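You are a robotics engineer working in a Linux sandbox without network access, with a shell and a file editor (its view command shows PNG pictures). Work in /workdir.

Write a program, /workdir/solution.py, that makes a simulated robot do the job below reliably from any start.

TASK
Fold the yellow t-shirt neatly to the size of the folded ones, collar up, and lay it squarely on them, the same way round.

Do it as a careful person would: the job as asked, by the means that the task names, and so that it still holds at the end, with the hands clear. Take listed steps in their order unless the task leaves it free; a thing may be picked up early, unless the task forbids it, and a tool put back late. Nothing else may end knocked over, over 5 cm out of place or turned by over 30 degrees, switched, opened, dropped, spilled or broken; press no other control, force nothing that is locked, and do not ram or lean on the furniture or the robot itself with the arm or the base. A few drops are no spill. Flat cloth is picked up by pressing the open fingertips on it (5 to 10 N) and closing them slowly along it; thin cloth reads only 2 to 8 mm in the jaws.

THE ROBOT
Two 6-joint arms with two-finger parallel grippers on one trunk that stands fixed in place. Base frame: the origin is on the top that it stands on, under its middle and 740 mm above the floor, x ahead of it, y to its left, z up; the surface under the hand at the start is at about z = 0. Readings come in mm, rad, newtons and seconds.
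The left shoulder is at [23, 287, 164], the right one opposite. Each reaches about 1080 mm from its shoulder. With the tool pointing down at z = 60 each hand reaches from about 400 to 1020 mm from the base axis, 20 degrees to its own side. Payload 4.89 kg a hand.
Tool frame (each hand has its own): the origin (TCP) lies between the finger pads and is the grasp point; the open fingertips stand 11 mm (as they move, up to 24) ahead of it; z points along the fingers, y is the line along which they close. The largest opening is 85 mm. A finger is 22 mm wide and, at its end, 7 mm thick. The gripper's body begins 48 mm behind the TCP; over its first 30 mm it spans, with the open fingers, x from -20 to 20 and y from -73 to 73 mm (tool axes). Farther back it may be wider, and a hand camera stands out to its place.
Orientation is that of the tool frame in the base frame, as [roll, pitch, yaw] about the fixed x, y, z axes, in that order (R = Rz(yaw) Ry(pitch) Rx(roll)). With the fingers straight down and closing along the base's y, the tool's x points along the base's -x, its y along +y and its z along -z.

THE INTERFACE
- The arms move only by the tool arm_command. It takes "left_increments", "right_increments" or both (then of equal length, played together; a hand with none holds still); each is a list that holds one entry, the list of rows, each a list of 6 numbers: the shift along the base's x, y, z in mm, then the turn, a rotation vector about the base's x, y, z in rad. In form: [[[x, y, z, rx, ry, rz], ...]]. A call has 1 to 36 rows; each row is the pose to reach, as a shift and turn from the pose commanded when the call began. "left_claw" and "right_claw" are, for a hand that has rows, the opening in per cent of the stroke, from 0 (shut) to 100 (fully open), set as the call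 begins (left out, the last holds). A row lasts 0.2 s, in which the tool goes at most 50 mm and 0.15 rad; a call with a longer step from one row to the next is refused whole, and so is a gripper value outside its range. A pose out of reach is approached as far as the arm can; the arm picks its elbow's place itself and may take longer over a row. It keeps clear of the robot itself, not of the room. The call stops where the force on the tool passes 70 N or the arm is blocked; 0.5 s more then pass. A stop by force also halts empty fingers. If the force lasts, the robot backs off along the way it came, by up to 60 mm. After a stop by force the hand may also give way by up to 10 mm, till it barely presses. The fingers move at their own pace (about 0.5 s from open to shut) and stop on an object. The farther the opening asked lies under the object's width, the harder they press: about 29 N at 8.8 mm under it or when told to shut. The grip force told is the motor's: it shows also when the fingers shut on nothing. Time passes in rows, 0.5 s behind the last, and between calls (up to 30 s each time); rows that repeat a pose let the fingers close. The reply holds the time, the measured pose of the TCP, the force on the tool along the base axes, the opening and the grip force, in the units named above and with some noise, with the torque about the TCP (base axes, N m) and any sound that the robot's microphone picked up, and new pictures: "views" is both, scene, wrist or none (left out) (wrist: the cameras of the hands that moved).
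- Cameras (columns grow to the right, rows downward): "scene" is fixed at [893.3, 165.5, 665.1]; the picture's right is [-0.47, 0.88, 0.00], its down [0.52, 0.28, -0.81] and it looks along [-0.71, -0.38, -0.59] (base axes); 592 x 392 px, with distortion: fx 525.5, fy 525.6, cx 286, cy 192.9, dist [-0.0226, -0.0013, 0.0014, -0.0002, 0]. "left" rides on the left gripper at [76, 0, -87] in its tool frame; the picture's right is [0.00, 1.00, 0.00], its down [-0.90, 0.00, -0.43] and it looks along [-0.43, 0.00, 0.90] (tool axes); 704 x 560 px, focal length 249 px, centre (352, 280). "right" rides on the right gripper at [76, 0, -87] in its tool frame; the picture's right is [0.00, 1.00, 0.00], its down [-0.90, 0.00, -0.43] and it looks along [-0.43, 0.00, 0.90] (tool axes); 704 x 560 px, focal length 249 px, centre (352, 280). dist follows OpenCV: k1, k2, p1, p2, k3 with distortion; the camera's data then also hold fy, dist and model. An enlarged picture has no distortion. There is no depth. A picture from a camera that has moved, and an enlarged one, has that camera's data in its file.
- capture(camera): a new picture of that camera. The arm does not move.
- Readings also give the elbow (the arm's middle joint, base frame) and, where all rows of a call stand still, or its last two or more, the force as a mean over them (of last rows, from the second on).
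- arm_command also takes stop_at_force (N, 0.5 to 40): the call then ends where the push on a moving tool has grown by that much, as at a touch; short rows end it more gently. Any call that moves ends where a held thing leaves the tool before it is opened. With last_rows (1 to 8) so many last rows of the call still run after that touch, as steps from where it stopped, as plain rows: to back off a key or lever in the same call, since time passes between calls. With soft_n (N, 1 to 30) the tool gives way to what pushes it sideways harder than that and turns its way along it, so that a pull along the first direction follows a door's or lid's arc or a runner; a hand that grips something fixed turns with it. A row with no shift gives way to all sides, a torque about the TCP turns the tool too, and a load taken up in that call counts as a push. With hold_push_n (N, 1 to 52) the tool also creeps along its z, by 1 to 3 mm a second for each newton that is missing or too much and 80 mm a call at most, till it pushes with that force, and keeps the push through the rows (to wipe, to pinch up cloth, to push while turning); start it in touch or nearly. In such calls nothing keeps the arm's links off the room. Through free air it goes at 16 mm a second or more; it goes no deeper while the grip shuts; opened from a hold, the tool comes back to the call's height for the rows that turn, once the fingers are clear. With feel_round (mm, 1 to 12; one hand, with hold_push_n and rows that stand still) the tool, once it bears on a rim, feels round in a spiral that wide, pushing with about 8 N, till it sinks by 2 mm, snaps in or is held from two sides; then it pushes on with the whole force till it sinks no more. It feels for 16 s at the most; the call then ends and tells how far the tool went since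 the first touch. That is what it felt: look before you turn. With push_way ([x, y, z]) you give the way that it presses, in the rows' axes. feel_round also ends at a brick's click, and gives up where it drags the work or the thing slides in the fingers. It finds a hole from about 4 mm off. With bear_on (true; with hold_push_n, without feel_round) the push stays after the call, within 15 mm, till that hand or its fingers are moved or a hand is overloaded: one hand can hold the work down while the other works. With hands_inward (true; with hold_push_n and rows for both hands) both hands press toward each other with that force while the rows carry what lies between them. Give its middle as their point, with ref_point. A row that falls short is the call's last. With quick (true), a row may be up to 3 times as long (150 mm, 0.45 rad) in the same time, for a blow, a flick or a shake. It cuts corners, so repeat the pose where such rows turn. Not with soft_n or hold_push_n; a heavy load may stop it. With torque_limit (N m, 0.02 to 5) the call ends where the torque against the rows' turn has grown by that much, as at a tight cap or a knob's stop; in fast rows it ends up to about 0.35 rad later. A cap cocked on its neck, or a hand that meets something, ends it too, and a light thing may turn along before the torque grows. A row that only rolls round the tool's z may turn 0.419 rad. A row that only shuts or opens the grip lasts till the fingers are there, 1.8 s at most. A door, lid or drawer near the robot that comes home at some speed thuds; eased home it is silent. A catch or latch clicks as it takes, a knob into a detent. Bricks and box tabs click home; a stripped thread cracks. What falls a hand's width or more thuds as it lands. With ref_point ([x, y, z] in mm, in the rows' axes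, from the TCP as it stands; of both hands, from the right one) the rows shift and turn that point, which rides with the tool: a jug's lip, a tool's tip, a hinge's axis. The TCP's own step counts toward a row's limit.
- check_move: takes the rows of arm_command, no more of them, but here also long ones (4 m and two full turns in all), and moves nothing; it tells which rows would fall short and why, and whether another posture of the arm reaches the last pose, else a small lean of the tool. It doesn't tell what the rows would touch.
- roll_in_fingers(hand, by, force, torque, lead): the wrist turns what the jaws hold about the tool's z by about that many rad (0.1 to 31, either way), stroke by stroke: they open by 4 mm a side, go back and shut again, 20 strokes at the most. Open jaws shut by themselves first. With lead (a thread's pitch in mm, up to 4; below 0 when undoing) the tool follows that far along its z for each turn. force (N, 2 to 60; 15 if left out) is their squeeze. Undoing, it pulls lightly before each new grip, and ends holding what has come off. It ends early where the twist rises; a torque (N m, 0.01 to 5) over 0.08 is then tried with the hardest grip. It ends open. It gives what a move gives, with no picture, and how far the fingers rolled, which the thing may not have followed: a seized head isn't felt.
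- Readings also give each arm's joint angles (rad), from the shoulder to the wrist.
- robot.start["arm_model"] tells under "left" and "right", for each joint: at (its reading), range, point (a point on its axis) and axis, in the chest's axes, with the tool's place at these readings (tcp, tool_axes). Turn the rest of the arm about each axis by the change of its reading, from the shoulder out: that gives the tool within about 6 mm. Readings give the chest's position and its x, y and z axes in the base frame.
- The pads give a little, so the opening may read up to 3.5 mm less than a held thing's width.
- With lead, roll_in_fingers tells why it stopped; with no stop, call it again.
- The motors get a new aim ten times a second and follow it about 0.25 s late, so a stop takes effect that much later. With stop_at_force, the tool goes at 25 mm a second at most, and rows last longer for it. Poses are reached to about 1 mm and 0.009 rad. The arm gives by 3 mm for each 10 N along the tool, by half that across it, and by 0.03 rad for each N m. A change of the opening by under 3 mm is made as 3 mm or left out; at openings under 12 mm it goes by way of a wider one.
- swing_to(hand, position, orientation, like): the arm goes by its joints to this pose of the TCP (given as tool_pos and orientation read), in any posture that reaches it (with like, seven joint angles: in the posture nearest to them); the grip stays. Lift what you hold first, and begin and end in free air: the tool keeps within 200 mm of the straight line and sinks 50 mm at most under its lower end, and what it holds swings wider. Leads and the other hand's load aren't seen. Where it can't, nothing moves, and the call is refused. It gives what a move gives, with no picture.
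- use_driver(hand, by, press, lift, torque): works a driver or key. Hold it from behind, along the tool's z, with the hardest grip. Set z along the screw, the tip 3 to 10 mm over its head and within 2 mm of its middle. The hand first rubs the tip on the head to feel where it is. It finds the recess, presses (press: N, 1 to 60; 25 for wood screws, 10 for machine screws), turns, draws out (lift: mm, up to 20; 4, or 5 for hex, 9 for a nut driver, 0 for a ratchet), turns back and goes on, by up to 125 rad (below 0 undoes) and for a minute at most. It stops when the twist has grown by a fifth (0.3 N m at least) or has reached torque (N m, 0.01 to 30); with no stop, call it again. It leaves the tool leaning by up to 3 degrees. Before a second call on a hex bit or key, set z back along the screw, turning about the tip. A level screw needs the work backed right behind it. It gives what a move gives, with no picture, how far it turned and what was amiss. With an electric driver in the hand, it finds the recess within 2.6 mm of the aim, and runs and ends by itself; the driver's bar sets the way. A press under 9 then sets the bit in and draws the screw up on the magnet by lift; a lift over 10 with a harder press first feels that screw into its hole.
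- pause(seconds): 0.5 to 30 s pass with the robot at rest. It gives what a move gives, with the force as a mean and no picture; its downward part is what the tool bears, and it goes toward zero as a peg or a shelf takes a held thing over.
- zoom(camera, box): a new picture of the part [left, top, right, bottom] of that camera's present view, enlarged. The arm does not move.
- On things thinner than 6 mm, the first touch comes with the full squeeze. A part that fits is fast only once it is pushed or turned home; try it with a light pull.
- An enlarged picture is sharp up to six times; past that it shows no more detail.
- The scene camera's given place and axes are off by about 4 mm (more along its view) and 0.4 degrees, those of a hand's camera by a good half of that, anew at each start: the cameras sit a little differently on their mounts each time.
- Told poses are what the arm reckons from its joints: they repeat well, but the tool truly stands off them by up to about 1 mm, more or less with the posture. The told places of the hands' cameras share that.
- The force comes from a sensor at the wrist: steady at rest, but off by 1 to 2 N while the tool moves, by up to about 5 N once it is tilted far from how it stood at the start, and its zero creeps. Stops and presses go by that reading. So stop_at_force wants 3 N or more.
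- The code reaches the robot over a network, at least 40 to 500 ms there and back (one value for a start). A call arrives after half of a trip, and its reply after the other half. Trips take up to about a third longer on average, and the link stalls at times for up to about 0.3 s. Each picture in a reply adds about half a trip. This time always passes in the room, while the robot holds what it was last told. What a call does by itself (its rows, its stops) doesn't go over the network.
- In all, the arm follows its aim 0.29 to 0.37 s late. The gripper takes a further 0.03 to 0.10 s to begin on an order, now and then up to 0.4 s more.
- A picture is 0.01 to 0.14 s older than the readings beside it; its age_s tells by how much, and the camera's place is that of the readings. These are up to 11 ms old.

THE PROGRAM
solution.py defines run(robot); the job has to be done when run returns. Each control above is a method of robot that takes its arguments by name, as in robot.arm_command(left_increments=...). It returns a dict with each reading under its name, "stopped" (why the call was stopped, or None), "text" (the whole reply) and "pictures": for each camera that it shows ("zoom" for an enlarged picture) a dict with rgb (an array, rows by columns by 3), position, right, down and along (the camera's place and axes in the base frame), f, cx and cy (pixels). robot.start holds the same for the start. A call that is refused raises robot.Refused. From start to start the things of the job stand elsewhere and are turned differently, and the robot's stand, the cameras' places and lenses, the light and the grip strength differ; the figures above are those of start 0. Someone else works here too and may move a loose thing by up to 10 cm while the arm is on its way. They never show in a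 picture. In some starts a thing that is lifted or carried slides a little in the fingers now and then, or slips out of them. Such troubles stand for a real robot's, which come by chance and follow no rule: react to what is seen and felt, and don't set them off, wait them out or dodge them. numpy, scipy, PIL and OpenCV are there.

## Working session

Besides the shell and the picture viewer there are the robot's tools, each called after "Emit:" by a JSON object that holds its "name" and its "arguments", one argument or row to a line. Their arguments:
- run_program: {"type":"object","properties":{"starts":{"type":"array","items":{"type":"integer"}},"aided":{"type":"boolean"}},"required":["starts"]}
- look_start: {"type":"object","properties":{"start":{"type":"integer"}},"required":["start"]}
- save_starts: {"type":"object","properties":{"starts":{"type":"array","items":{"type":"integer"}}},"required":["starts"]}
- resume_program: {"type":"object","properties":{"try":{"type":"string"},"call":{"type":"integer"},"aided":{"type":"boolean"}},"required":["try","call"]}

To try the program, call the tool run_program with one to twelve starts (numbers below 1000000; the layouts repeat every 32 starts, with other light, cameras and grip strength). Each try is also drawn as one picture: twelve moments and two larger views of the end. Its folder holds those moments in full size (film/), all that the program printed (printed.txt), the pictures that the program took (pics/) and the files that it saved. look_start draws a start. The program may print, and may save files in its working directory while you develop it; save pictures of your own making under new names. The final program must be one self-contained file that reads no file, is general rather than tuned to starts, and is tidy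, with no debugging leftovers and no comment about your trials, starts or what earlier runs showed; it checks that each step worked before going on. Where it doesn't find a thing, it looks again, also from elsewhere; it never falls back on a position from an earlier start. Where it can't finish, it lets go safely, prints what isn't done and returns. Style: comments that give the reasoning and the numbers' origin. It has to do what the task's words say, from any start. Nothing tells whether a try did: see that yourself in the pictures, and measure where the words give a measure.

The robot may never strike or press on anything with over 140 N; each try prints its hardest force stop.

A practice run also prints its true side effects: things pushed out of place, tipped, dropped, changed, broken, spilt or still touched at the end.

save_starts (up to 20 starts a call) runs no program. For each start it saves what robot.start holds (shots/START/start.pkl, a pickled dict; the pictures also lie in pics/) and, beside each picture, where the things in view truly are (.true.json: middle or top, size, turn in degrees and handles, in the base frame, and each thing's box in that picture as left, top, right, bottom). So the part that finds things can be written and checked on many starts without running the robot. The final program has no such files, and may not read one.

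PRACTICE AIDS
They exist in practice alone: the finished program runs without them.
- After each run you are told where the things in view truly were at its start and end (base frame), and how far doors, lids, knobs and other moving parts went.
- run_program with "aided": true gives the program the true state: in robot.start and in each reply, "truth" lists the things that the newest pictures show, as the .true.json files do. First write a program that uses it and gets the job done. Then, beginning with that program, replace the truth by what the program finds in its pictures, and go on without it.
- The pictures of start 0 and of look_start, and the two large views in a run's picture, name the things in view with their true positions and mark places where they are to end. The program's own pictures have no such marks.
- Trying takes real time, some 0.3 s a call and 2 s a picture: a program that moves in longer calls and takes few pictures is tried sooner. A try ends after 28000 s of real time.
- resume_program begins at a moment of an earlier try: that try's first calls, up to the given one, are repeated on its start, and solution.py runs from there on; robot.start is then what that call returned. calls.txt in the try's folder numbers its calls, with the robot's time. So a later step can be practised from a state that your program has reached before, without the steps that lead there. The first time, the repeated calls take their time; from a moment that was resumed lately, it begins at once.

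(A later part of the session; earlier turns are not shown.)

```bash
cd /workdir; cat src/p4_job.py
```

```text
# ---------------------------------------------------------------- handling the cloth

AWKWARD = 1.15  # the most that Planner.awkwardness may be for a move to be worth planning
TURNS = np.radians(np.arange(0, 360, 15))
HEAPED = 80000.0  # a shirt that covers fewer mm2 than this, of 133 000, shows no usable outline
LENGTH = 425.0  # from the neck points to the hem, once the shirt has hung from its shoulders


def lean_to(way, degrees):
    """The lean that tips the gripper's body toward a way, so that the fingers trail."""
    return np.radians(degrees) * across(unit(way))


class Grip:
    """A place to pinch, the heading along which the fingers close, and the cloth's top there."""

    def __init__(self, xy, closing, top=6.0, floor=0.0, tilt=(0.0, 0.0)):
        self.xy, self.yaw, self.top, self.floor = np.asarray(xy), closing - np.pi / 2, top, floor
        self.tilt = tilt

    def approach(self):
        return [Pose(at(self.xy, self.floor + self.top + 70), self.yaw),
                Pose(at(self.xy, self.floor + self.top + 10), self.yaw, "level", self.tilt),
                Pose(at(self.xy, self.floor + 3), self.yaw, "level", self.tilt)]


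class Station:
    """A place for two hands that hold cloth between them: at v in a frame, either side of its axis."""

    def __init__(self, frame, v, z, span, wish=(0.0, 0.0)):
        self.frame, self.v, self.z, self.span, self.wish = frame, v, z, span, wish

    def bearing(self, side):
        """The heading from the right hand to the left one, if that is on this side of the frame."""
        return wrap(heading(side * self.frame.side) - np.pi / 2)

    def poses(self, side, yaws):
        """yaws: those of the hands when the line between them runs along y."""
        return {hand: Pose(at(self.frame.place((sign * self.span / 2, self.v)), self.z),
                           yaws[hand] + self.bearing(side), wish=self.wish)
                for hand, sign in zip(HANDS, (side, -side))}


def frame_of(grips):
    """The frame midway between two grips, the first of which is on its positive side."""
    return Frame((grips[0].xy + grips[1].xy) / 2, heading(grips[0].xy - grips[1].xy) - np.pi / 2)


def carrying(grips, stations, first=0):
    """The ways that take two grips through stations, for each way of sharing them between the hands."""
    for side in (1, -1):
        held = dict(zip(HANDS, grips[::side]))
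        bearing = Station(frame_of(grips), 0, 0, 0).bearing(side)
        yaws = {hand: grip.yaw - bearing for hand, grip in held.items()}
        poses = [station.poses(side, yaws) for station in stations]
        ways = {hand: held[hand].approach()[first:] + [pair[hand] for pair in poses] for hand in HANDS}
        if not crossed(ways):
            yield ways


def sharing(tracks):
    """Each way of giving one or two tracks to the hands."""
    options = (dict(zip(hands, tracks)) for hands in itertools.permutations(HANDS, len(tracks)))
    return [ways for ways in options if not crossed(ways)]


def folding(grip, target, height, lean):
    """The track that turns a flap over. Its arch is lower than a half circle, so that the flap
    stays slack and does not lift the cloth under it."""
    way = target - grip.xy
    return grip.approach() + [
        Pose(at(grip.xy + way * (1 - np.cos(turn)) / 2,
                3 + (height - 3) * turn / np.pi + 0.38 * np.linalg.norm(way) * np.sin(turn)),
             grip.yaw, wish=lean_to(way, lean * turn / np.pi))
        for turn in np.radians([30, 60, 90, 120, 150, 180])]


def laying(frame, v, span, hang, drag):
    """Stations that lay a hanging cloth out with its held edge at v. Going down at 45 degrees pays
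    it out as fast as it lands; the drag at the end pulls out what wrinkles are left."""
    return [Station(frame, v + hang + drag + 20, hang + 35, span),
            Station(frame, v + hang / 2 + drag, hang / 2 + 20, span),
            Station(frame, v + drag, 22, span), Station(frame, v, 10, span)]


class Job:
    def __init__(self, robot):
        self.room = Room(robot.start)
        self.hands = Hands(robot, self.room.walls)
        self.planner = self.hands.planner
        self.eyes = Eyes(self.hands, self.room)
        self.spot = None  # where the shirt is thought to be
        self.goals = []  # (awkwardness, frame) of the places where it can be folded

    def find_pile(self):
        """Its widest outline is halfway up the top shirt."""
        pile = self.room.pile
        self.room.pile = Pile(self.eyes.look(pile and pile.centre, teal, PILE_TOP - 10))

    def find_shirt(self, height=4):
        shape = self.eyes.look(self.spot, yellow, height)
        self.spot = (shape.outline.min(0) + shape.outline.max(0)) / 2
        return shape

    # ---- single moves

    def follow(self, ways, **options):
        """A move that has to run to its end, with the cloth still in every hand that had it."""
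        holding = [hand for hand in ways if self.hands.holds(hand)]
        stopped = self.hands.move(ways, **options)
        if stopped or not all(map(self.hands.holds, holding)):
            raise Trouble(f"a move went wrong: {stopped or 'the cloth slipped out'}")

    def pinch(self, plan, opening, thick=False, push=7):
        """Press the open fingertips on the cloth and shut them. Returns whether all hands hold it."""
        hands = list(plan.ways)
        self.follow(plan.part(0, 1), opening=opening)
        self.hands.move(plan.part(2, 2), step=6, **({"stop_at_force": 5} if thick else {}))
        if thick:
            self.hands.stay(hands, 3, hold_push_n=push + 1)
        self.hands.stay(hands, opening=0, hold_push_n=push)
        if all(map(self.hands.holds, hands)):
            return True
        self.hands.stay(hands, opening=opening)
        return False

    def let_go(self, hands, opening=26, sweep=None):
        """Open, and brush the ridge that the pinch made over in the direction of sweep."""
        self.hands.stay(hands, opening=opening)
        if sweep is not None:
            poses = {hand: self.hands.pose(hand) for hand in hands}
            ways = {hand: [Pose(p.tip + at(30 * unit(sweep), 6), p.yaw, wish=p.lean)]
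                    for hand, p in poses.items()}
            if self.hands.plan(ways).gap >= LEAST_GAP:
                self.hands.move(ways, step=15)

    def stretch(self, span):
        """Draw the hands apart until the cloth is taut, at most to span. Returns their distance."""
        left, right = (self.hands.pose(hand) for hand in HANDS)
        middle, half = (left.tip + right.tip) / 2, span / 2 * unit(left.tip - right.tip)
        self.hands.move({"left": [Pose(middle + half, left.yaw, wish=left.lean)],
                         "right": [Pose(middle - half, right.yaw, wish=right.lean)]},
                        step=6, stop_at_force=3)
        return np.linalg.norm(self.hands.pose("left").tip - self.hands.pose("right").tip)

    def put_down(self):
        """After a mishap: trail whatever is still held down onto free table and let it go."""
        holding = [hand for hand in HANDS if self.hands.holds(hand)]
        try:
            if holding:
                poses = {hand: self.hands.pose(hand) for hand in holding}
                self.spot = self.goals[0][1].place((0, 200))
                shift = self.spot - np.mean([pose.tip[:2] for pose in poses.values()], 0)
                for hand in set(HANDS) - set(holding):
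                    self.hands.move({hand: [parked(hand)]}, opening=40)
                self.hands.move({hand: [Pose(at(p.tip[:2] + shift / 2, max(p.tip[2], 150)), p.yaw),
                                        Pose(at(p.tip[:2] + shift, 60), p.yaw)]
                                 for hand, p in poses.items()})
        except Trouble:
            pass
        self.hands.stay(HANDS, opening=40)

    # ---- spreading the shirt out

    def fold_awkwardness(self, frame, limit=AWKWARD):
        """How hard the folds would be for the arms, with the shirt lying face down in this frame."""
        worst = self.planner.awkwardness(self.finish_options(frame), limit)
        if TUNE["finish"] != "S" and worst < limit:
            tracks = [Grip(frame.place((u, LENGTH - 15)), frame.angle).approach()[2:] for u in (72, -72)]
            worst = max(worst, self.planner.awkwardness(sharing(tracks), limit))
        for side in (1, -1):
            if worst < limit:
                tracks = [self.side_track(frame, side, uv)[2::6]
                          for uv in ((side * 229, 127), (side * 140, LENGTH - 18))]
                worst = max(worst, self.planner.awkwardness(sharing(tracks), limit))
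        return worst

    def choose_goals(self):
        """Places for the folds, turned no more from the pile than two hands can turn the shirt."""
        facing = self.room.pile.frame.angle + np.pi
        angles = [angle for angle in TURNS if abs(wrap(angle - facing)) < np.radians(110)]
        outline = PATTERN * (1, LENGTH / 405)
        for overlap in (0, 25):
            goals = [(self.fold_awkwardness(frame), frame)
                     for frame in self.room.places(outline, angles, overlap)]
            self.goals = sorted(((cost + 0.5 * max(abs(wrap(frame.angle - facing)) - 0.9, 0), frame)
                                 for cost, frame in goals if cost < AWKWARD), key=lambda goal: goal[0])
            if self.goals:
                return
        raise Trouble("there is no room to fold the shirt")

    def lay_out(self, grips, choices, v, span, hang, drag):
        """Lift the shirt by two grips, stretch it and lay it out in the cheapest frame within reach.
        choices: (cost, frame) pairs. Returns False if none is within reach."""
        start, width = frame_of(grips), np.linalg.norm(grips[0].xy - grips[1].xy)
        ranked, least = [], np.inf
        for cost, frame in sorted(choices, key=lambda choice: choice[0]):
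            stations = laying(frame, v, span, hang, drag)
            sheet = frame.place([(u, stations[0].v) for u in range(-150, 151, 30)])
            cost += 0.01 * max(30 - self.room.from_posts(sheet).min(), 0)
            limit = min(AWKWARD, least + 0.4 - cost)
            if limit > 0:
                awkward = self.planner.awkwardness(carrying(grips, stations[::3], first=2), limit)
                if awkward < limit:
                    ranked.append((cost + awkward, cost, frame))
                    least = min(least, cost + awkward)
        best = (np.inf, None, None)
        for guess, cost, frame in sorted(ranked, key=lambda choice: choice[0])[:10]:
            if guess + 0.15 < best[0]:
                stations = laying(frame, v, span, hang, drag)
                stations[:0] = [Station(start, 0, max(grip.floor for grip in grips) + 130, width),
                                Station(frame, stations[0].v, stations[0].z, width)]
                plan = self.hands.best_plan(carrying(grips, stations), together=[4])
                if plan and cost + plan.cost < best[0]:
                    best = cost + plan.cost, plan, frame
        _, plan, frame = best
        if plan:
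            note("lay", cost=plan.cost, angle=np.degrees(frame.angle), at=frame.origin)
        if plan and self.pinch(plan, 30, thick=any(grip.floor for grip in grips)):
            self.follow(plan.part(3, 4))
            slack = span - (self.stretch(span + 8) - 8)
            ways = plan.part(6)
            for left, right in zip(ways["left"], ways["right"]):
                inward = slack / 2 * unit(right.tip - left.tip)
                left.tip, right.tip = left.tip + inward, right.tip - inward
            self.follow(ways, step=40)
            self.let_go(HANDS)
            self.spot = frame.place((0, v + hang / 2))
        return plan is not None

    def lay_by_ends(self, shape):
        """Tips that lie far apart and low are mostly corners of the shirt rather than folds, and
        hanging from them it falls open. It is laid out along the table, away from the pile."""
        tips = shape.tips()
        heights = self.eyes.heights(shape) if shape.area < HEAPED else np.zeros(len(shape.points))
        high = [heights[np.linalg.norm(shape.points - tip, axis=1) < 65].mean() for tip in tips]
        pairs = sorted(itertools.combinations(range(len(tips)), 2), key=lambda pair: (
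            6 * (high[pair[0]] + high[pair[1]]) - np.linalg.norm(tips[pair[0]] - tips[pair[1]])))
        note("tips", tips=tips, high=np.array(high), pair=pairs[0])
        towards_pile = np.pi / 2 * np.sign(self.room.pile.centre[1])
        outline = np.array([[-205, 0], [205, 0], [205, 80], [110, 320], [-110, 320], [-205, 80]])
        choices = [(0.6 * abs(wrap(frame.angle - towards_pile)), frame)
                   for frame in self.room.places(outline, TURNS, overlap=10)]
        for pair in pairs[:4]:
            ends = tips[list(pair)]
            # The bulk of the shirt is to trail, so that the side that was up stays up.
            if across(ends[0] - ends[1]) @ (shape.centre - ends[0]) > 0:
                ends = ends[::-1]
            spots = [end + 15 * unit(shape.centre - end) for end in ends]
            # The fingers close along the line between the ends, unless something is in the way.
            options = []
            for twists in itertools.product(np.radians([0, -35, 35, -70, 70]), repeat=2):
                grips = [Grip(xy, heading(ends[0] - ends[1]) + twist, 30, PILE_TOP * (self.room.pile.distance(xy) < 5))
                         for xy, twist in zip(spots, twists)]
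                cost = self.planner.awkwardness(sharing([grip.approach()[2:] for grip in grips]), AWKWARD)
                if cost < AWKWARD:
                    options.append((cost + 0.3 * np.abs(twists).sum(), grips, twists))
            span = max(420, np.linalg.norm(ends[0] - ends[1]) + 10)
            for cost, grips, twists in sorted(options, key=lambda option: option[0])[:4]:
                note("ends", cost=cost, twists=np.degrees(twists))
                if self.lay_out(grips, choices, 0, span, 345, 10):
                    return
        raise Trouble("the shirt lies out of the arms' reach")

    def lay_by_shoulders(self, shape, frame):
        """Hanging from its shoulders the shirt straightens out. It goes to a place for folding, or
        else is turned toward one as far as the arms can. Returns False if they cannot do either."""
        SHOULDER = TUNE['shoulder']
        grips, v = [], np.interp(SHOULDER, *HALF_PATTERN[:7].T)
        for side in (1, -1):
            spot, inward = shape.nearest(frame.place((side * SHOULDER, v)))
            grips.append(Grip(spot + 13 * inward, heading(across(inward))))
        move = v + 12, 2 * SHOULDER + 10, LENGTH - v - 25, 30
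        if self.lay_out(grips, self.goals, *move):
            return True
        wanted = self.goals[0][1].angle
        angles = [a for a in TURNS if abs(wrap(a - wanted)) < abs(wrap(frame.angle - wanted))]
        outline = np.clip(PATTERN, (-180, 0), (180, 330))
        return self.lay_out(grips, [(abs(wrap(place.angle - wanted)), place)
                                    for place in self.room.places(outline, angles, overlap=10)], *move)

    def spread(self):
        """Work on the shirt until it lies flat and face down. Returns its silhouette and frame."""
        for _ in range(TUNE["spreads"]):
            shape = self.find_shirt()
            fit = fit_shirt(shape)
            frame, misfit = on_neck(shape, fit.frame)
            note("spread", score=fit.score, area=shape.area, misfit=misfit, print=shape.print_area, at=frame.origin, angle=np.degrees(frame.angle))
            if shape.area > HEAPED and shape.print_area < 100:
                if misfit < 2.8 and lies_flat(shape, frame):
                    if self.fold_awkwardness(on_axis(shape, frame), AWKWARD + 0.2) < AWKWARD + 0.2:
                        return shape, frame
                if misfit < TUNE["misfit"] and self.lay_by_shoulders(shape, frame if misfit < 2.8 else fit.frame):
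                    continue
            self.lay_by_ends(shape)
        raise Trouble("the shirt does not come to lie flat")

    # ---- folding

    def side_track(self, frame, side, uv, height=15):
        """The pinch gathers cloth and the bend uses some, which brings the fold 7 mm farther in."""
        mirror = side * (np.interp(uv[1], (127, 407), TUNE['widths']) + 14) - uv[0]
        return folding(Grip(frame.place(uv), frame.angle + np.pi / 2, 8),
                       frame.place((mirror, uv[1])), height, TUNE["side_lean"])

    def fold_sides(self, shape, frame):
        """Fold each side over onto the back, by its sleeve and its hem corner, until nothing of
        it sticks out. Returns the silhouette and frame of the strip."""
        frame, half = on_axis(shape, frame), self.room.pile.width / 2
        for side, height in ((1, 15), (-1, 22)):
            for attempt in range(4):
                local, spots = frame.local(shape.outline) * (side, 1), []
                upper, lower = local[local[:, 1] < 250], local[local[:, 1] >= 250]
                if upper[:, 0].max() > half + 24:
                    spots.append(upper[upper[:, 0] > upper[:, 0].max() - 2].mean(0) + (-17, 3))
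                if lower[:, 0].max() > half + 24:
                    out = lower[lower[:, 0] > half + 18]
                    v = out[(out @ (1, 1)).argmax(), 1] - 18
                    spots.append(((side * shape.ends(frame, v=v)).max() - 12, v))
                note("side", side=side, spots=np.array(spots))
                if not spots:
                    break
                tracks = [self.side_track(frame, side, (side * u, v), height) for u, v in spots]
                plan = (self.hands.best_plan(sharing(tracks)) if len(tracks) == 1 or np.linalg.norm(
                    tracks[0][0].tip - tracks[1][0].tip) > 120 else None) or self.hands.best_plan(sharing(tracks[:1]))
                if attempt == 3 or not plan:
                    raise Trouble("a side cannot be folded in")
                if self.pinch(plan, 26):
                    self.follow(plan.part(3), step=32)
                    self.let_go(list(plan.ways), sweep=-side * frame.side)
                shape = self.find_shirt(8)
                moved, misfit = on_neck(shape, frame)
                note("neck", misfit=misfit, shift=frame.local(moved.origin))
                if misfit < 2.8:
                    hem = frame.place((0, LENGTH))
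                    frame = Frame(moved.origin, heading(hem - moved.origin))
        return shape, frame

    # ---- onto the pile

    def shoulder_grips(self, frame):
        u, v, closing, _ = TUNE["grip"]
        return [Grip(frame.place((side * u, v)), frame.angle + side * np.radians(closing), 25) for side in (1, -1)]

    def zigzag(self, length):
        """Stations that lower the hanging strip onto the pile: hem first, out toward the folded
        edge with the front down, and back again, which turns the collar up."""
        pile, (u, v, *_) = self.room.pile, TUNE["grip"]
        back = Frame(pile.frame.origin, pile.frame.angle + np.pi)
        hang, hem = length - v - 16, 2 * pile.length + TUNE["hem"] - length
        turn = pile.length + TUNE["over"]
        top = PILE_TOP + hang - (turn - hem)
        wish = lean_to(back.down, TUNE["end_lean"])
        if TUNE["drag"]:
            d = TUNE["drag"]
            return [Station(back, 25 - hem + d, PILE_TOP + hang + 40, 2 * u), Station(back, -hem + d, PILE_TOP + hang, 2 * u),
                Station(back, -turn - 70, top - 70, 2 * u),
                Station(back, -(turn + v) / 2 + 20, (top + PILE_TOP + 24) / 2 + 25, 2 * u, wish / 2),
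                Station(back, -v - TUNE["short"], PILE_TOP + 24, 2 * u, wish)]
        return [Station(back, 25 - hem, PILE_TOP + hang + 40, 2 * u), Station(back, -hem, PILE_TOP + hang, 2 * u),
                Station(back, -turn, top, 2 * u),
                Station(back, -(turn + v) / 2 + 20, (top + PILE_TOP + 24) / 2 + 25, 2 * u, wish / 2),
                Station(back, -v - TUNE["short"], PILE_TOP + 24, 2 * u, wish)]

    def finish_options(self, frame):
        over_pile = Station(Frame(self.room.pile.centre, self.room.pile.frame.angle + np.pi), 0, 260, 150)
        return [{hand: way[:1] for hand, way in ways.items()}
                for ways in carrying(self.shoulder_grips(frame), [over_pile], first=2)]

    def lower_onto_pile(self, plan, first):
        self.follow(plan.part(first, first), step=TUNE["speed"], views="both")
        self.follow(plan.part(first + 1, first + 1), step=TUNE["speed"], views="both")
        self.follow(plan.part(first + 2), step=30)
        self.let_go(HANDS, sweep=-self.room.pile.frame.down)
        self.spot = self.room.pile.centre

    def finish(self, shape, frame):
        self.length = length = np.mean([shape.ends(frame, u=u)[1] for u in (-50, 0, 50)])
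        widths = np.array([shape.ends(frame, v=v) for v in (60, 150, 250, 380)])
        note("strip", length=length, widths=widths)
        if TUNE["finish"] != "S":
            return self.finish_package(shape, frame, length)
        grips = self.shoulder_grips(frame)
        stations = self.zigzag(length)
        start, span = frame_of(grips), stations[0].span
        stations[:0] = [Station(start, 30, 150, span), Station(start, 60, stations[0].z - PILE_TOP, span)]
        plan = self.hands.best_plan(carrying(grips, stations), together=[5])
        if not plan or not self.pinch(plan, TUNE["grip"][3], thick=True):
            raise Trouble("the strip cannot be taken")
        self.follow(plan.part(3, 5), step=40)
        self.lower_onto_pile(plan, 6)

    def finish_package(self, shape, frame, length):
        pile, X = self.room.pile, TUNE["finish"] == "X"
        fold = TUNE["fold"]
        if X:
            us = shape.ends(frame, v=length - 25)[::-1] + (-18, 18)
            spots = [(u, shape.ends(frame, u=u)[1] - 11) for u in us]
            tracks = [folding(Grip(frame.place((u, v)), frame.angle, 25), frame.place((np.sign(u) * 74, 2 * fold - v)), 24, 35) for u, v in spots]
        else:
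            tracks = [folding(Grip(frame.place((u, 28)), frame.angle, 25), frame.place((u, 2 * fold - 28)), 24, 35) for u in (75, -75)]
        plan = self.hands.best_plan(sharing(tracks))
        if not plan or not self.pinch(plan, 32, thick=True):
            raise Trouble("the strip cannot be taken")
        self.follow(plan.part(3), step=32)
        sign = 1 if X else -1
        self.let_go(HANDS, sweep=-sign * frame.down)
        self.spot = frame.place((0, fold - sign * 110))
        shape = self.find_shirt(15)
        note("package", v=np.array([shape.ends(frame, u=u) for u in (-70, 0, 70)]), u=shape.ends(frame, v=fold - sign * 110))
        u, inset, opening, tilt, push = TUNE["pack"]
        edge = np.mean([shape.ends(frame, u=s * u)[0 if X else 1] for s in (1, -1)])
        far = shape.ends(frame, u=0)[1 if X else 0]
        grips = [Grip(frame.place((s * u, edge + sign * inset)), frame.angle, 40, 0, lean_to(-sign * frame.down, tilt)) for s in (1, -1)]
        hang, start = abs(far - edge) - inset - 8, frame_of(grips)
        back, v, L = Frame(pile.frame.origin, pile.frame.angle + np.pi), 16 + inset, pile.length
        wish = lean_to(back.down, TUNE["end_lean"])
        stations = [Station(start, sign * 40, 130, 2 * u), Station(start, sign * 90, hang + 85, 2 * u),
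                    Station(back, -L, PILE_TOP + hang + 45, 2 * u), Station(back, 10 - L, PILE_TOP + hang, 2 * u),
                    Station(back, -v - 35, PILE_TOP + 45, 2 * u, wish), Station(back, -v - TUNE["short"], PILE_TOP + 24, 2 * u, wish)]
        plan = self.hands.best_plan(carrying(grips, stations), together=[5])
        if not plan or not self.pinch(plan, opening, thick=True, push=push):
            raise Trouble("the package cannot be taken")
        self.follow(plan.part(3, 5), step=40, views="both")
        self.follow(plan.part(6), step=30)
        self.let_go(HANDS, 34, sweep=-pile.frame.down)
        self.spot = pile.centre

    def neat(self):
        pile = self.room.pile
        shape = self.find_shirt(PILE_TOP + 14)
        local = pile.frame.local(shape.outline)
        off = np.r_[local.min(0) - (-pile.width / 2, 0), local.max(0) - (pile.width / 2, pile.length)]
        note("result", off=off, fill=100 * shape.area / np.prod(np.ptp(local, axis=0)), print=shape.print_area)
        return np.abs(off).max() < 20


def on_axis(shape, frame):
    """The frame turned so that it runs from the neck to the middle of the hem."""
    hem = np.mean([shape.ends(frame, v=v) for v in (320, 340, 360)])
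    return Frame(frame.origin, frame.angle + np.arctan2(hem, 340))


def lies_flat(shape, frame):
    """Flat, the shirt covers 133 000 mm2, with both sleeves out and both hem corners in place."""
    if shape.area < 122000 or shape.ends(frame, u=0)[1] < 380:
        return False
    frame = on_axis(shape, frame)
    spots = [(side * u, v) for side in (1, -1) for u, v in ((185, 125), (120, 385))]
    return sample(shape.depth, frame.place(spots)).min() > 0


def run(robot):
    job = Job(robot)
    job.find_pile()
    note("room", table=job.room.table, pile=job.room.pile.centre, angle=np.degrees(job.room.pile.frame.angle), size=np.array([job.room.pile.width, job.room.pile.length]))
    job.choose_goals()
    note("goals", n=len(job.goals), best=np.array([[c * 100, np.degrees(f.angle), *f.place((0, 207))] for c, f in job.goals[:3]]))
    try:
        shape, job.strip = job.fold_sides(*job.spread())
        job.find_pile()
        job.finish(shape, job.strip)
        job.neat()
    except Trouble as why:
        print("not done:", why)
        note("trouble", why=why)
        job.put_down()
        job.find_shirt()
```

```bash
cd /workdir; cat dev/build.py dev/dev2.py dev/tune.py dev/fake.py dev/all.sh dev/mont.py dev/landed.py dev/hang.py dev/scenes.py dev/layouts.py; ls runs | sed 's/_start.*//' | uniq -c
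```

```text
import sys,glob,pickle,os,numpy as np
parts=sorted(glob.glob('src/p*.py'))
dev='final' not in sys.argv
if dev: parts+=['dev/dev2.py','dev/tune.py']
src=''.join(open(p).read() for p in parts)
if dev:
    tp={int(os.path.basename(d)):np.round(pickle.load(open(d+'/start.pkl','rb'))['pictures']['scene']['position'],1).tolist() for d in glob.glob('shots/*')}
    src+=f'\nSCENES={tp}\n'
open('solution.py','w').write(src); compile(src,'solution.py','exec'); print('built',len(src.splitlines()),'lines')
# ---- development only
import time,json,sys
LOG=open('log.txt','a')
def log(*a):
    print(*a,file=LOG,flush=True)
def note(tag,**k):
    f=lambda v: np.round(v).astype(int).tolist() if isinstance(v,np.ndarray) else round(float(v),1) if isinstance(v,(float,np.floating)) else v
    log('@',tag,' '.join(f'{a}={f(b)}' for a,b in k.items()),f'cpu={time.process_time()-CPU0:.0f}')
CPU0=time.process_time()
class Spy:
    def __init__(s,robot):
        s._r=robot; s.start=robot.start; s.Refused=robot.Refused; s.n=0; s.t0=time.time()
    def __getattr__(s,name):
        f=getattr(s._r,name)
        def call(**a):
            t=time.time(); r=f(**a); s.n+=1
            hs=[h for h in HANDS if h+'_increments' in a]
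            n=len(a[hs[0]+'_increments'][0]) if hs else 0
            ex={k.replace('left_',''):(round(v) if isinstance(v,float) else v) for k,v in a.items() if 'increments' not in k and k not in('box','right_claw')}
            log(f"  #{s.n} {name[:4]} {n}r {ex} real {time.time()-t:.0f}/{time.time()-s.t0:.0f} t {r.get('time_s')}",*[f"| {h[0]} {np.round(r[h+'_tool_pos']).astype(int).tolist()} F{np.round(r[h+'_force']).astype(int).tolist()} o{r[h+'_opening']}" for h in hs],(r.get('stopped') or '')[:130])
            if r.get('pictures') and r.get('truth'): log('   TRUTH',s.n,json.dumps([t for t in r['truth'] if 'blue' not in t['name']]))
            return r
        return call
_bp=Hands.best_plan
def _best_plan(self,options,together=()):
    p=_bp(self,options,together)
    if sys._getframe(1).f_code.co_name=='lay_out': pass
    elif p: note('plan',gap=p.gap,cost=p.cost,yaw=np.degrees([[w[p.given[3]].yaw,w[-1].yaw] for w in p.ways.values()]),end=np.array([w[-1].tip for w in p.ways.values()]),lean=np.degrees([w[-1].lean for w in p.ways.values()]))
    else: note('noplan')
    return p
Hands.best_plan=_best_plan
_mv=Hands.move
def _move(self,ways,*a,**k):
    try: return _mv(self,ways,*a,**k)
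    except Trouble:
        f=lambda p:(np.round(p.tip).astype(int).tolist(),round(np.degrees(p.yaw)),None if p.lean is None or isinstance(p.lean,str) else np.degrees(p.lean).round().astype(int).tolist())
        log('@ noroom',round(self.plan(ways).gap),{h:f(self.pose(h)) for h in HANDS},'->',{h:[f(p) for p in w[-2:]] for h,w in ways.items()}); raise
Hands.move=_move
_run=run
def run(robot):
    import traceback
    p=robot.start['pictures'].get('scene')
    k=None
    if p is not None:
        k=min(SCENES,key=lambda k:np.linalg.norm(np.subtract(SCENES[k],p['position'])))
        if np.linalg.norm(np.subtract(SCENES[k],p['position']))<1: TUNE.update(VARS.get(k,{}))
    log('variant',k,TUNE)
    try: _run(Spy(robot))
    except Exception as e:
        log(traceback.format_exc()); print('EXC',repr(e)[:100])
TUNE=dict(spreads=5,misfit=7,side_lean=15,shoulder=195,grip=(75,28,0,32),hem=56,over=48,short=5,end_lean=30,widths=(184,184),speed=30,drag=0,finish='S',fold=236,pack=(72,18,42,10,8))
VARS={}
VARS={0:dict(widths=(168,168),grip=(68,28,0,32)),13:dict(widths=(168,168),grip=(60,36,0,44)),7:dict(widths=(184,140)),19:dict(widths=(172,130),grip=(66,34,0,40)),
1:dict(drag=70),24:dict(widths=(170,150),drag=70,grip=(66,34,0,40)),26:dict(speed=48),29:dict(widths=(156,156),grip=(62,30,0,36)),
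6:dict(finish='X'),9:dict(finish='X',pack=(72,22,52,10,12),fold=233),2:dict(finish='Y',fold=222,pack=(72,14,44,12,10)),27:dict(finish='Y',fold=215,pack=(72,20,50,10,10))}
VARS[21]=VARS.pop(7); VARS[8]=VARS[11]=VARS[2]; VARS[31]=VARS[17]=VARS[27]
VARS[12]=dict(finish='X',pack=(72,12,36,0,8),fold=231)
# kinematic stand-in with a cartoon cloth: checks reach, call forms and program flow
import sys,os,time; sys.path.insert(0,'/workdir/dev')
import numpy as np,cv2
from scipy.spatial.transform import Rotation as R
import layouts as LY
from util import project,load
EXTRA={12:(np.array([229,-243.]),np.radians(-10)),4:(np.array([300,330.]),np.pi)}
def rot(a): return np.array([[np.cos(a),-np.sin(a)],[np.sin(a),np.cos(a)]])
HEAP=np.load('/workdir/tmp/heap.npy')
OP1=np.array([[-215,-12],[215,-12],[225,60],[150,130],[95,215],[140,235],[125,335],[20,310],[-60,268],[-75,272],[-85,252],[-105,228],[-128,212],[-150,208],[-152,192],[-205,120],[-228,30]],float)
class Fake:
    class Refused(Exception): pass
    def __init__(s,k,g):
        s.k=k; s.g=g; s.start=LY.start(k); s.r=dict(s.start); s.r['pictures']={}; s.room=LY.room(k); s.mingap=99
        t=LY.things(k)['yellow t-shirt']; C=np.array(t['corners'])[:,:2]; oc=np.array(t['own_corners'])[:,:2]
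        i,j=max(((i,j) for i in range(4) for j in range(4)),key=lambda ij:np.linalg.norm(C[ij[0]]-C[ij[1]]))
        A,B=sorted([C[i],C[j]],key=lambda p:np.linalg.norm(oc[2:]-p,axis=1).min()); s.A=A; s.B=B; s.ab=None
        g['relief']=lambda pics,mask: 40.-30*(np.linalg.norm(g['GRID'][mask]-B,axis=1)<70)
        s.poly=g['Frame'](A,g['heading'](B-A)).place(HEAP); s.state='heap'; s.z=4; s.print=None
        pc,pa=LY.pile(k) or EXTRA[k%32]; s.T=g['Frame'](pc-109*g['direction'](pa+np.pi),pa+np.pi); s.held=None
    def tip(s,h):
        return np.array(s.r[h+'_tool_pos'])+24*R.from_euler('xyz',s.r[h+'_orientation']).as_matrix()[:,2]
    def arm_command(s,**a):
        r=dict(s.r); g=s.g; F=g['Frame']; hs=[h for h in('left','right') if h+'_increments' in a]
        assert len({len(a[h+'_increments'][0]) for h in hs})==1
        for h in hs:
            rows=np.array(a[h+'_increments'][0]); assert 1<=len(rows)<=36
            assert np.linalg.norm(np.diff(np.r_[[[0]*6],rows][:,:3],axis=0),axis=1).max()<=50
            Q=R.from_rotvec(np.r_[[[0]*3],rows[:,3:]]); assert (Q[1:]*Q[:-1].inv()).magnitude().max()<=.15
            j=list(r[h+'_joint angles']); m=1 if h=='right' else -1; yaw=m*(j[0]-j[-1])
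            for A in (Q*R.from_euler('xyz',r[h+'_orientation'])).as_matrix():
                pv=np.cross([0,0,-1],A[:,2]); y=R.from_rotvec(-g['unit'](pv)*np.arctan2(np.linalg.norm(pv),-A[2,2])).apply(A[:,1]); yaw+=g['wrap'](g['heading'](y)-np.pi/2-yaw)
            j[-1]=j[0]-m*yaw; r[h+'_joint angles']=j
            r[h+'_tool_pos']=(r[h+'_tool_pos']+rows[-1,:3]).tolist(); r[h+'_orientation']=(Q[-1]*R.from_euler('xyz',r[h+'_orientation'])).as_euler('xyz').tolist()
            if h+'_claw' in a: r[h+'_opening']=max(a[h+'_claw']*.85,2.3)
        r['time_s']=round(r['time_s']+.2*len(rows)+.8,1); r['stopped']=None; s.r=r
        c=a.get(hs[0]+'_claw')
        if c==0: s.held={h:s.tip(h)[:2] for h in hs}
        elif c and s.held: s.drop({h:s.tip(h)[:2] for h in s.held}); s.held=None
        return r
    def drop(s,now):
        g=s.g; F=g['Frame']; a=np.array(list(s.held.values())); b=np.array(list(now.values())); P=g['PATTERN']*(1,425/405)
        if s.T.local(b.mean(0))[1]>-20 and abs(s.T.local(b.mean(0))[0])<30 and s.state in('folding',):
            s.strip=s.poly; s.poly=s.T.place([[-92,10],[92,10],[92,220],[-92,220]]); s.z=56; s.state='pile'; return
        if s.state=='pile':
            if s.T.local(b.mean(0))[1]>-20 and abs(s.T.local(b.mean(0))[0])<30: return
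            s.poly=s.strip; s.z=8; s.state='folding'; return
        if s.state=='heap':
            s.ab=max(np.linalg.norm(a-P_,axis=1).min() for P_ in (s.A,s.B))<45
            i=np.linalg.norm(a-s.A,axis=1).argmin(); d=g['heading'](b[1-i]-b[i])
            s.poly=b.mean(0)+OP1[:,:1]*g['direction'](d)+OP1[:,1:]*g['direction'](d-np.pi/2); s.state='op1'
            s.F=F(b.mean(0)-127*g['direction'](d)+244*g['direction'](d-np.pi/2),d+np.radians(42))
            Q=s.F.place(P); n=g['direction'](d-np.pi/2); t=(Q-b.mean(0))@n; s.poly=Q-np.minimum(t+12,0)[:,None]*n
            Q=s.F.place(g['spaced'](P,4)[0]); t=(Q-b.mean(0))@n; s.poly=Q-np.minimum(t+12,0)[:,None]*n
        elif s.state=='op1' or abs(s.F.local(a.mean(0))[0])<30 and s.state=='flat':
            i=s.F.local(a)[:,0].argmax(); ang=g['heading'](b[i]-b[1-i])-np.pi/2
            s.F=F(b.mean(0)-75*g['direction'](ang),ang); s.poly=s.F.place(g['spaced'](P,4)[0]); s.state='flat'
        else:
            L=s.F.local(s.poly); p,q=s.F.local(a.mean(0)),s.F.local(b.mean(0)); m=(p+q)/2; s.state='folding'
            if abs(p[0]-q[0])>abs(p[1]-q[1]): L[:,0]=np.minimum(L[:,0],m[0]-7) if p[0]>q[0] else np.maximum(L[:,0],m[0]+7)
            elif p[1]>q[1]: L[:,1]=np.minimum(L[:,1],m[1]-8)
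            else: L[:,1]=np.maximum(L[:,1],m[1]+8)
            s.poly=s.F.place(L)
    def pic(s,h,box=None):
        ax=R.from_euler('xyz',s.r[h+'_orientation']).as_matrix()
        c=dict(position=s.r[h+'_tool_pos']+ax@[76,0,-87],right=ax@[0,1,0],down=ax@[-.9024,0,-.4309],along=ax@[-.4309,0,.9024],f=249.,cx=352.,cy=280.); W,H=704,560
        if box:
            z=704/(box[2]-box[0]); c.update(f=249*z,cx=(352-box[0])*z,cy=(280-box[1])*z); H=int((box[3]-box[1])*z)
        im=np.full((H,W,3),(90,85,80),np.uint8)
        def fill(P,z,col):
            P=np.concatenate([np.linspace(a,b,30) for a,b in zip(P,np.roll(P,-1,0))]) if len(P)==4 else P
            uv=project(c,np.c_[P,np.full(len(P),z)]); uv=uv[np.isfinite(uv).all(1)]
            cv2.fillPoly(im,[np.round(np.clip(uv,-2e4,2e4)*16).astype(np.int32)],col,cv2.LINE_AA,4)
        t=np.clip(s.room['table'],(-150,-1200),(2000,1200))
        for e,col in((8,(40,30,20)),(0,(170,168,155))): fill(np.array([[t[0,0],t[0,1]-e],[t[1,0]+e,t[0,1]-e],[t[1,0]+e,t[1,1]+e],[t[0,0],t[1,1]+e]]),0,col)
        fill(s.T.place([[-89,22],[-51,0],[-30,12],[30,12],[51,0],[89,22],[89,216],[-89,216]]),32,(10,100,110)); fill(s.poly,s.z,(180,150,25))
        c['rgb']=im; return c
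    def pause(s,seconds): return s.r
    def zoom(s,camera,box): return dict(pictures={'zoom':s.pic(camera,box)})
    def capture(s,camera): return dict(pictures={camera:s.pic(camera)})
if __name__=='__main__':
    src=open('/workdir/solution.py').read(); tune={}
    args=[a for a in sys.argv[1:] if '=' not in a]
    for a in sys.argv[1:]:
        if '=' in a: tune.update(eval('dict('+a+')'))
    for k in args:
        d=f'/workdir/tmp/f{k}'; os.makedirs(d,exist_ok=True); os.chdir(d)
        if os.path.exists('log.txt'): os.remove('log.txt')
        g={}; exec(compile(src,'solution.py','exec'),g); g.get('TUNE',{}).update(tune); t=time.time(); f=Fake(int(k),g); import io,contextlib
        with contextlib.redirect_stdout(io.StringIO()): g['run'](f)
        L=open('log.txt').read().splitlines() if os.path.exists('log.txt') else []
        print(k,'AB' if f.ab else '--',f'{time.time()-t:.0f}s sim {f.r["time_s"]:.0f}',[l.split('angle=')[1].split('.')[0] for l in L if l.startswith('@ spread')][1:],'cost',' '.join(l.split('cost=')[1].split()[0] if 'cost=' in l else 'X' for l in L if l.startswith(('@ lay','@ plan','@ noplan'))),[l[:60] for l in L[-9:] if l.startswith(('@ result','@ trouble'))] or L[-1:],flush=True)
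cd /workdir; export OMP_NUM_THREADS=1 OPENBLAS_NUM_THREADS=1
(python3 dev/fake.py $(seq 0 2 31) "$@" > tmp/all0.txt 2>&1 & python3 dev/fake.py $(seq 1 2 31) "$@" > tmp/all1.txt 2>&1; wait); cat tmp/all0.txt tmp/all1.txt | sort -n | cut -c1-190
# usage: mont.py RUN starts first:last [width] ; zooms of the shirt by number among the 'look' zooms
import sys; sys.path.insert(0,'dev')
from util import *
exec(open('src/p0_head.py').read()+open('src/p2_see.py').read())
def tile(p,half=280,z=4,res=1.5):
    c=load(p); rgb,seen=top_view(c,z); m=largest(yellow(rgb)&seen)
    if m.sum()<500: return None
    P=GRID[m]; ce=(P.min(0)+P.max(0))/2
    g=190/max(np.percentile(rgb[m][:,0],90),1)
    return np.clip(ortho(c,ce[0]-half,ce[0]+half,ce[1]-half,ce[1]+half,res=res,z=z)*g,0,255).astype(np.uint8)
def zooms(run,k): return sorted(glob.glob(f'runs/{run}_start{k}/pics/*zoom.png'))
if __name__=='__main__':
    run=sys.argv[1]; ks=sys.argv[2].split(','); idx=[int(i) for i in sys.argv[3].split(',')]; ims=[];lab=[]
    o=dict(w=260,half=280,z=4,cols=len(idx)); o.update({a.split('=')[0]:int(a.split('=')[1]) for a in sys.argv[4:]})
    for k in ks:
        ps=zooms(run,k)
        for i in idx:
            t=tile(ps[i],o['half'],o['z'],min(1.5,2*o['half']/o['w'])) if -len(ps)<=i<len(ps) else None
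            ims.append(t if t is not None else np.zeros((9,9,3),np.uint8)); lab.append(f'{k}:{i}')
    sheet(ims,o['cols'],'tmp/a.png',w=o['w'],labels=lab)
import sys,re; sys.path.insert(0,'dev')
from util import *
exec(open('src/p0_head.py').read()+open('src/p2_see.py').read())
def plane(c,o,e1,e2,a,b,res):
    U,V=np.meshgrid(np.arange(a[0],a[1],res),np.arange(b[0],b[1],res))
    px=np.nan_to_num(project(c,o+U[...,None]*e1+V[...,None]*e2),nan=-9).astype(np.float32)
    im=cv2.remap(c['rgb'],px[...,0],px[...,1],cv2.INTER_LINEAR); return np.clip(im*(220/max(np.percentile(c['rgb'],97),1)),0,255).astype(np.uint8)
cols=[]
which=[w.split(':') for w in sys.argv[1].split(',')]
for key in sys.argv[2:]:
    run,k=key.split(':'); d=f'runs/{run}_start{k}'; l=[l for l in open(d+'/log.txt') if l.startswith('@ room')][0]
    pc=np.r_[eval(l.split('pile=')[1].split(' angle')[0]),50.]; a=np.radians(float(l.split('angle=')[1].split()[0]))
    dn=np.r_[direction(a),0]; sd=np.r_[across(direction(a)),0]; col=[]
    for cam,i in which:
        ps=sorted(glob.glob(d+f'/pics/*{cam}.png'))
        im=plane(load(ps[int(i)]),pc,sd,dn,(-160,160),(-160,180),1.45)
        cv2.rectangle(im,(int(68/1.45),int(49/1.45)),(int(252/1.45),int(271/1.45)),(255,0,0),1); cv2.putText(im,f'{key} {cam}{i}',(3,14),0,.45,(255,255,255),1); col.append(im)
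    cols.append(np.vstack(col))
cv2.imwrite('tmp/a.png',np.hstack(cols)[...,::-1])
# rectified views: the strip at the grips (top row) and hanging (bottom row)
import sys,re; sys.path.insert(0,'dev')
from util import *
exec(open('src/p0_head.py').read()+open('src/p2_see.py').read())
from scipy.spatial.transform import Rotation as R
ims=[];ims2=[];lab=[]
def tcps(l): return [np.array(eval(x),float) for x in re.findall(r'[lr] (\[.*?\])',l)]
def plane(c,o,e1,e2,a,b,res):
    U,V=np.meshgrid(np.arange(a[0],a[1],res),np.arange(b[0],b[1],res))
    px=np.nan_to_num(project(c,o+U[...,None]*e1+V[...,None]*e2),nan=-9).astype(np.float32)
    im=cv2.remap(c['rgb'],px[...,0],px[...,1],cv2.INTER_LINEAR); return np.clip(im*(220/max(np.percentile(c['rgb'],97),1)),0,255).astype(np.uint8)
for key in sys.argv[1:]:
    run,k=key.split(':'); d=f'runs/{run}_start{k}'; L=open(d+'/log.txt').read().splitlines()
    i=next(i for i,l in enumerate(L) if l.startswith('@ strip'))
    g=tcps(next(l for l in L[i:] if "'claw': 0" in l)); h=tcps(next(l for l in L[i:] if "'views'" in l))
    nz=sum(' zoom ' in l for l in L[:i]); zs=sorted(glob.glob(d+'/pics/*zoom.png'))
    c=load(zs[nz-2]); o=(g[0]+g[1])/2; o[2]=8; e=g[0]-g[1]; e[2]=0; sp=np.linalg.norm(e); e/=sp; n=np.cross([0,0,1],e)
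    im=plane(c,o,e,n,(-130,130),(-50,420),1.25)
    for s in (1,-1): cv2.circle(im,(int((130+s*sp/2)/1.25),40),3,(255,0,0),-1)
    cv2.line(im,(104,0),(104,400),(0,0,255),1); ims.append(im)
    sc=[p for p in sorted(glob.glob(d+'/pics/*scene.png')) if '/000_' not in p][0]; c=load(sc)
    o=(h[0]+h[1])/2-[0,0,24]; e=h[0]-h[1]; e[2]=0; e/=np.linalg.norm(e)
    im=plane(c,o,e,np.array([0,0,-1.]),(-130,130),(-50,420),1.25); cv2.line(im,(104,0),(104,400),(0,0,255),1); ims2.append(im); lab.append(key)
out=np.vstack([np.hstack(ims),np.hstack(ims2)])
for i,l in enumerate(lab): cv2.putText(out,l,(i*208+3,14),0,.5,(255,255,255),1)
cv2.imwrite('tmp/a.png',out[...,::-1])
import sys; sys.path.insert(0,'dev')
from util import *
import layouts as LY
run=sys.argv[1]; ks=sys.argv[2].split(','); idx=[int(i) for i in sys.argv[3].split(',')]; w=int(sys.argv[4]) if len(sys.argv)>4 else 260; ims=[];lab=[]
for k in ks:
    ps=[p for p in sorted(glob.glob(f'runs/{run}_start{k}/pics/*scene.png')) if '/000_' not in p]
    l=[l for l in open(f'runs/{run.split("+")[0]}_start{k}/log.txt') if l.startswith('@ room')]
    pc=eval(l[0].split('pile=')[1].split(' angle')[0]) if l else LY.pile(int(k))[0]
    for i in idx:
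        if not -len(ps)<=i<len(ps): ims.append(np.zeros((w,w,3),np.uint8)); lab.append(k); continue
        c=load(ps[i]); P=np.r_[pc,190.]; uv=project(c,P[None])[0]; r=int(260*c['f']/np.linalg.norm(P-c['position']))
        im=cv2.getRectSubPix(c['rgb'],(2*r,2*r),tuple(map(float,uv))); im=cv2.resize(im,(w,w),interpolation=cv2.INTER_CUBIC)
        ims.append(np.clip(im*(220/max(np.percentile(im,97),1)),0,255).astype(np.uint8)); lab.append(f'{k}:{i}')
sheet(ims,int(sys.argv[5]) if len(sys.argv)>5 else 4,'tmp/a.png',labels=lab)
import json,pickle,numpy as np
EDGE={k:560 for k in range(32)}; EDGE.update({k:510 for k in (1,3,4,5,8,11,16,17,23,24,25,28,31)}); EDGE.update({14:460,20:460})
SIDE={}
for w,ks in ((525,(0,7,8,9,13,15,19,21,24,26,28,29)),(575,(1,4,11,17,25,31)),(625,(2,10,14,18,22,27)),(675,(3,)),(725,(20,30)),(775,(5,16)),(876,(23,))):
    for k in ks: SIDE[k]=w
def things(k):
    th={}
    for c in ('scene','left','right'):
        for t in json.load(open(f'/workdir/shots/{k}/pics/000_{c}.true.json'))['things']: th[t['name']]=t
    return th
def start(k): return pickle.load(open(f'/workdir/shots/{k}/start.pkl','rb'))
def room(k):
    k%=32
    if k in (6,12): return dict(walls=np.array([[-2000,-520],[730,2000.]]),table=np.array([[-65,-520],[730,2000.]]))
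    return dict(walls=np.array([[EDGE[k]-795,-2000],[2000.,SIDE[k]]]),table=np.array([[EDGE[k]-795,-2000],[EDGE[k],SIDE[k]]],float))
if __name__=='__main__':
    for k in range(32):
        th=things(k); t=th.get('folded teal t-shirt'); y=th['yellow t-shirt']
        print(k,EDGE[k],SIDE.get(k),t and {a:b for a,b in t.items() if a in('centre','middle','yaw','turn','yaw_deg')},y['centre'][:2])
    print(t)
def pile(k):
    k%=32
    for j in (k,k+32,k+64,k+96):
        try: t=things(j).get('folded teal t-shirt')
        except FileNotFoundError: continue
        if t: return np.array(t['centre'][:2]),np.radians(t['yaw']+90)
      1 002
      1 004
      4 005
     12 006
     12 009
     12 010
      1 011
      3 012
     12 013
     12 014
     12 015
      2 016
     12 017
      8 018
      3 019
     12 020
```

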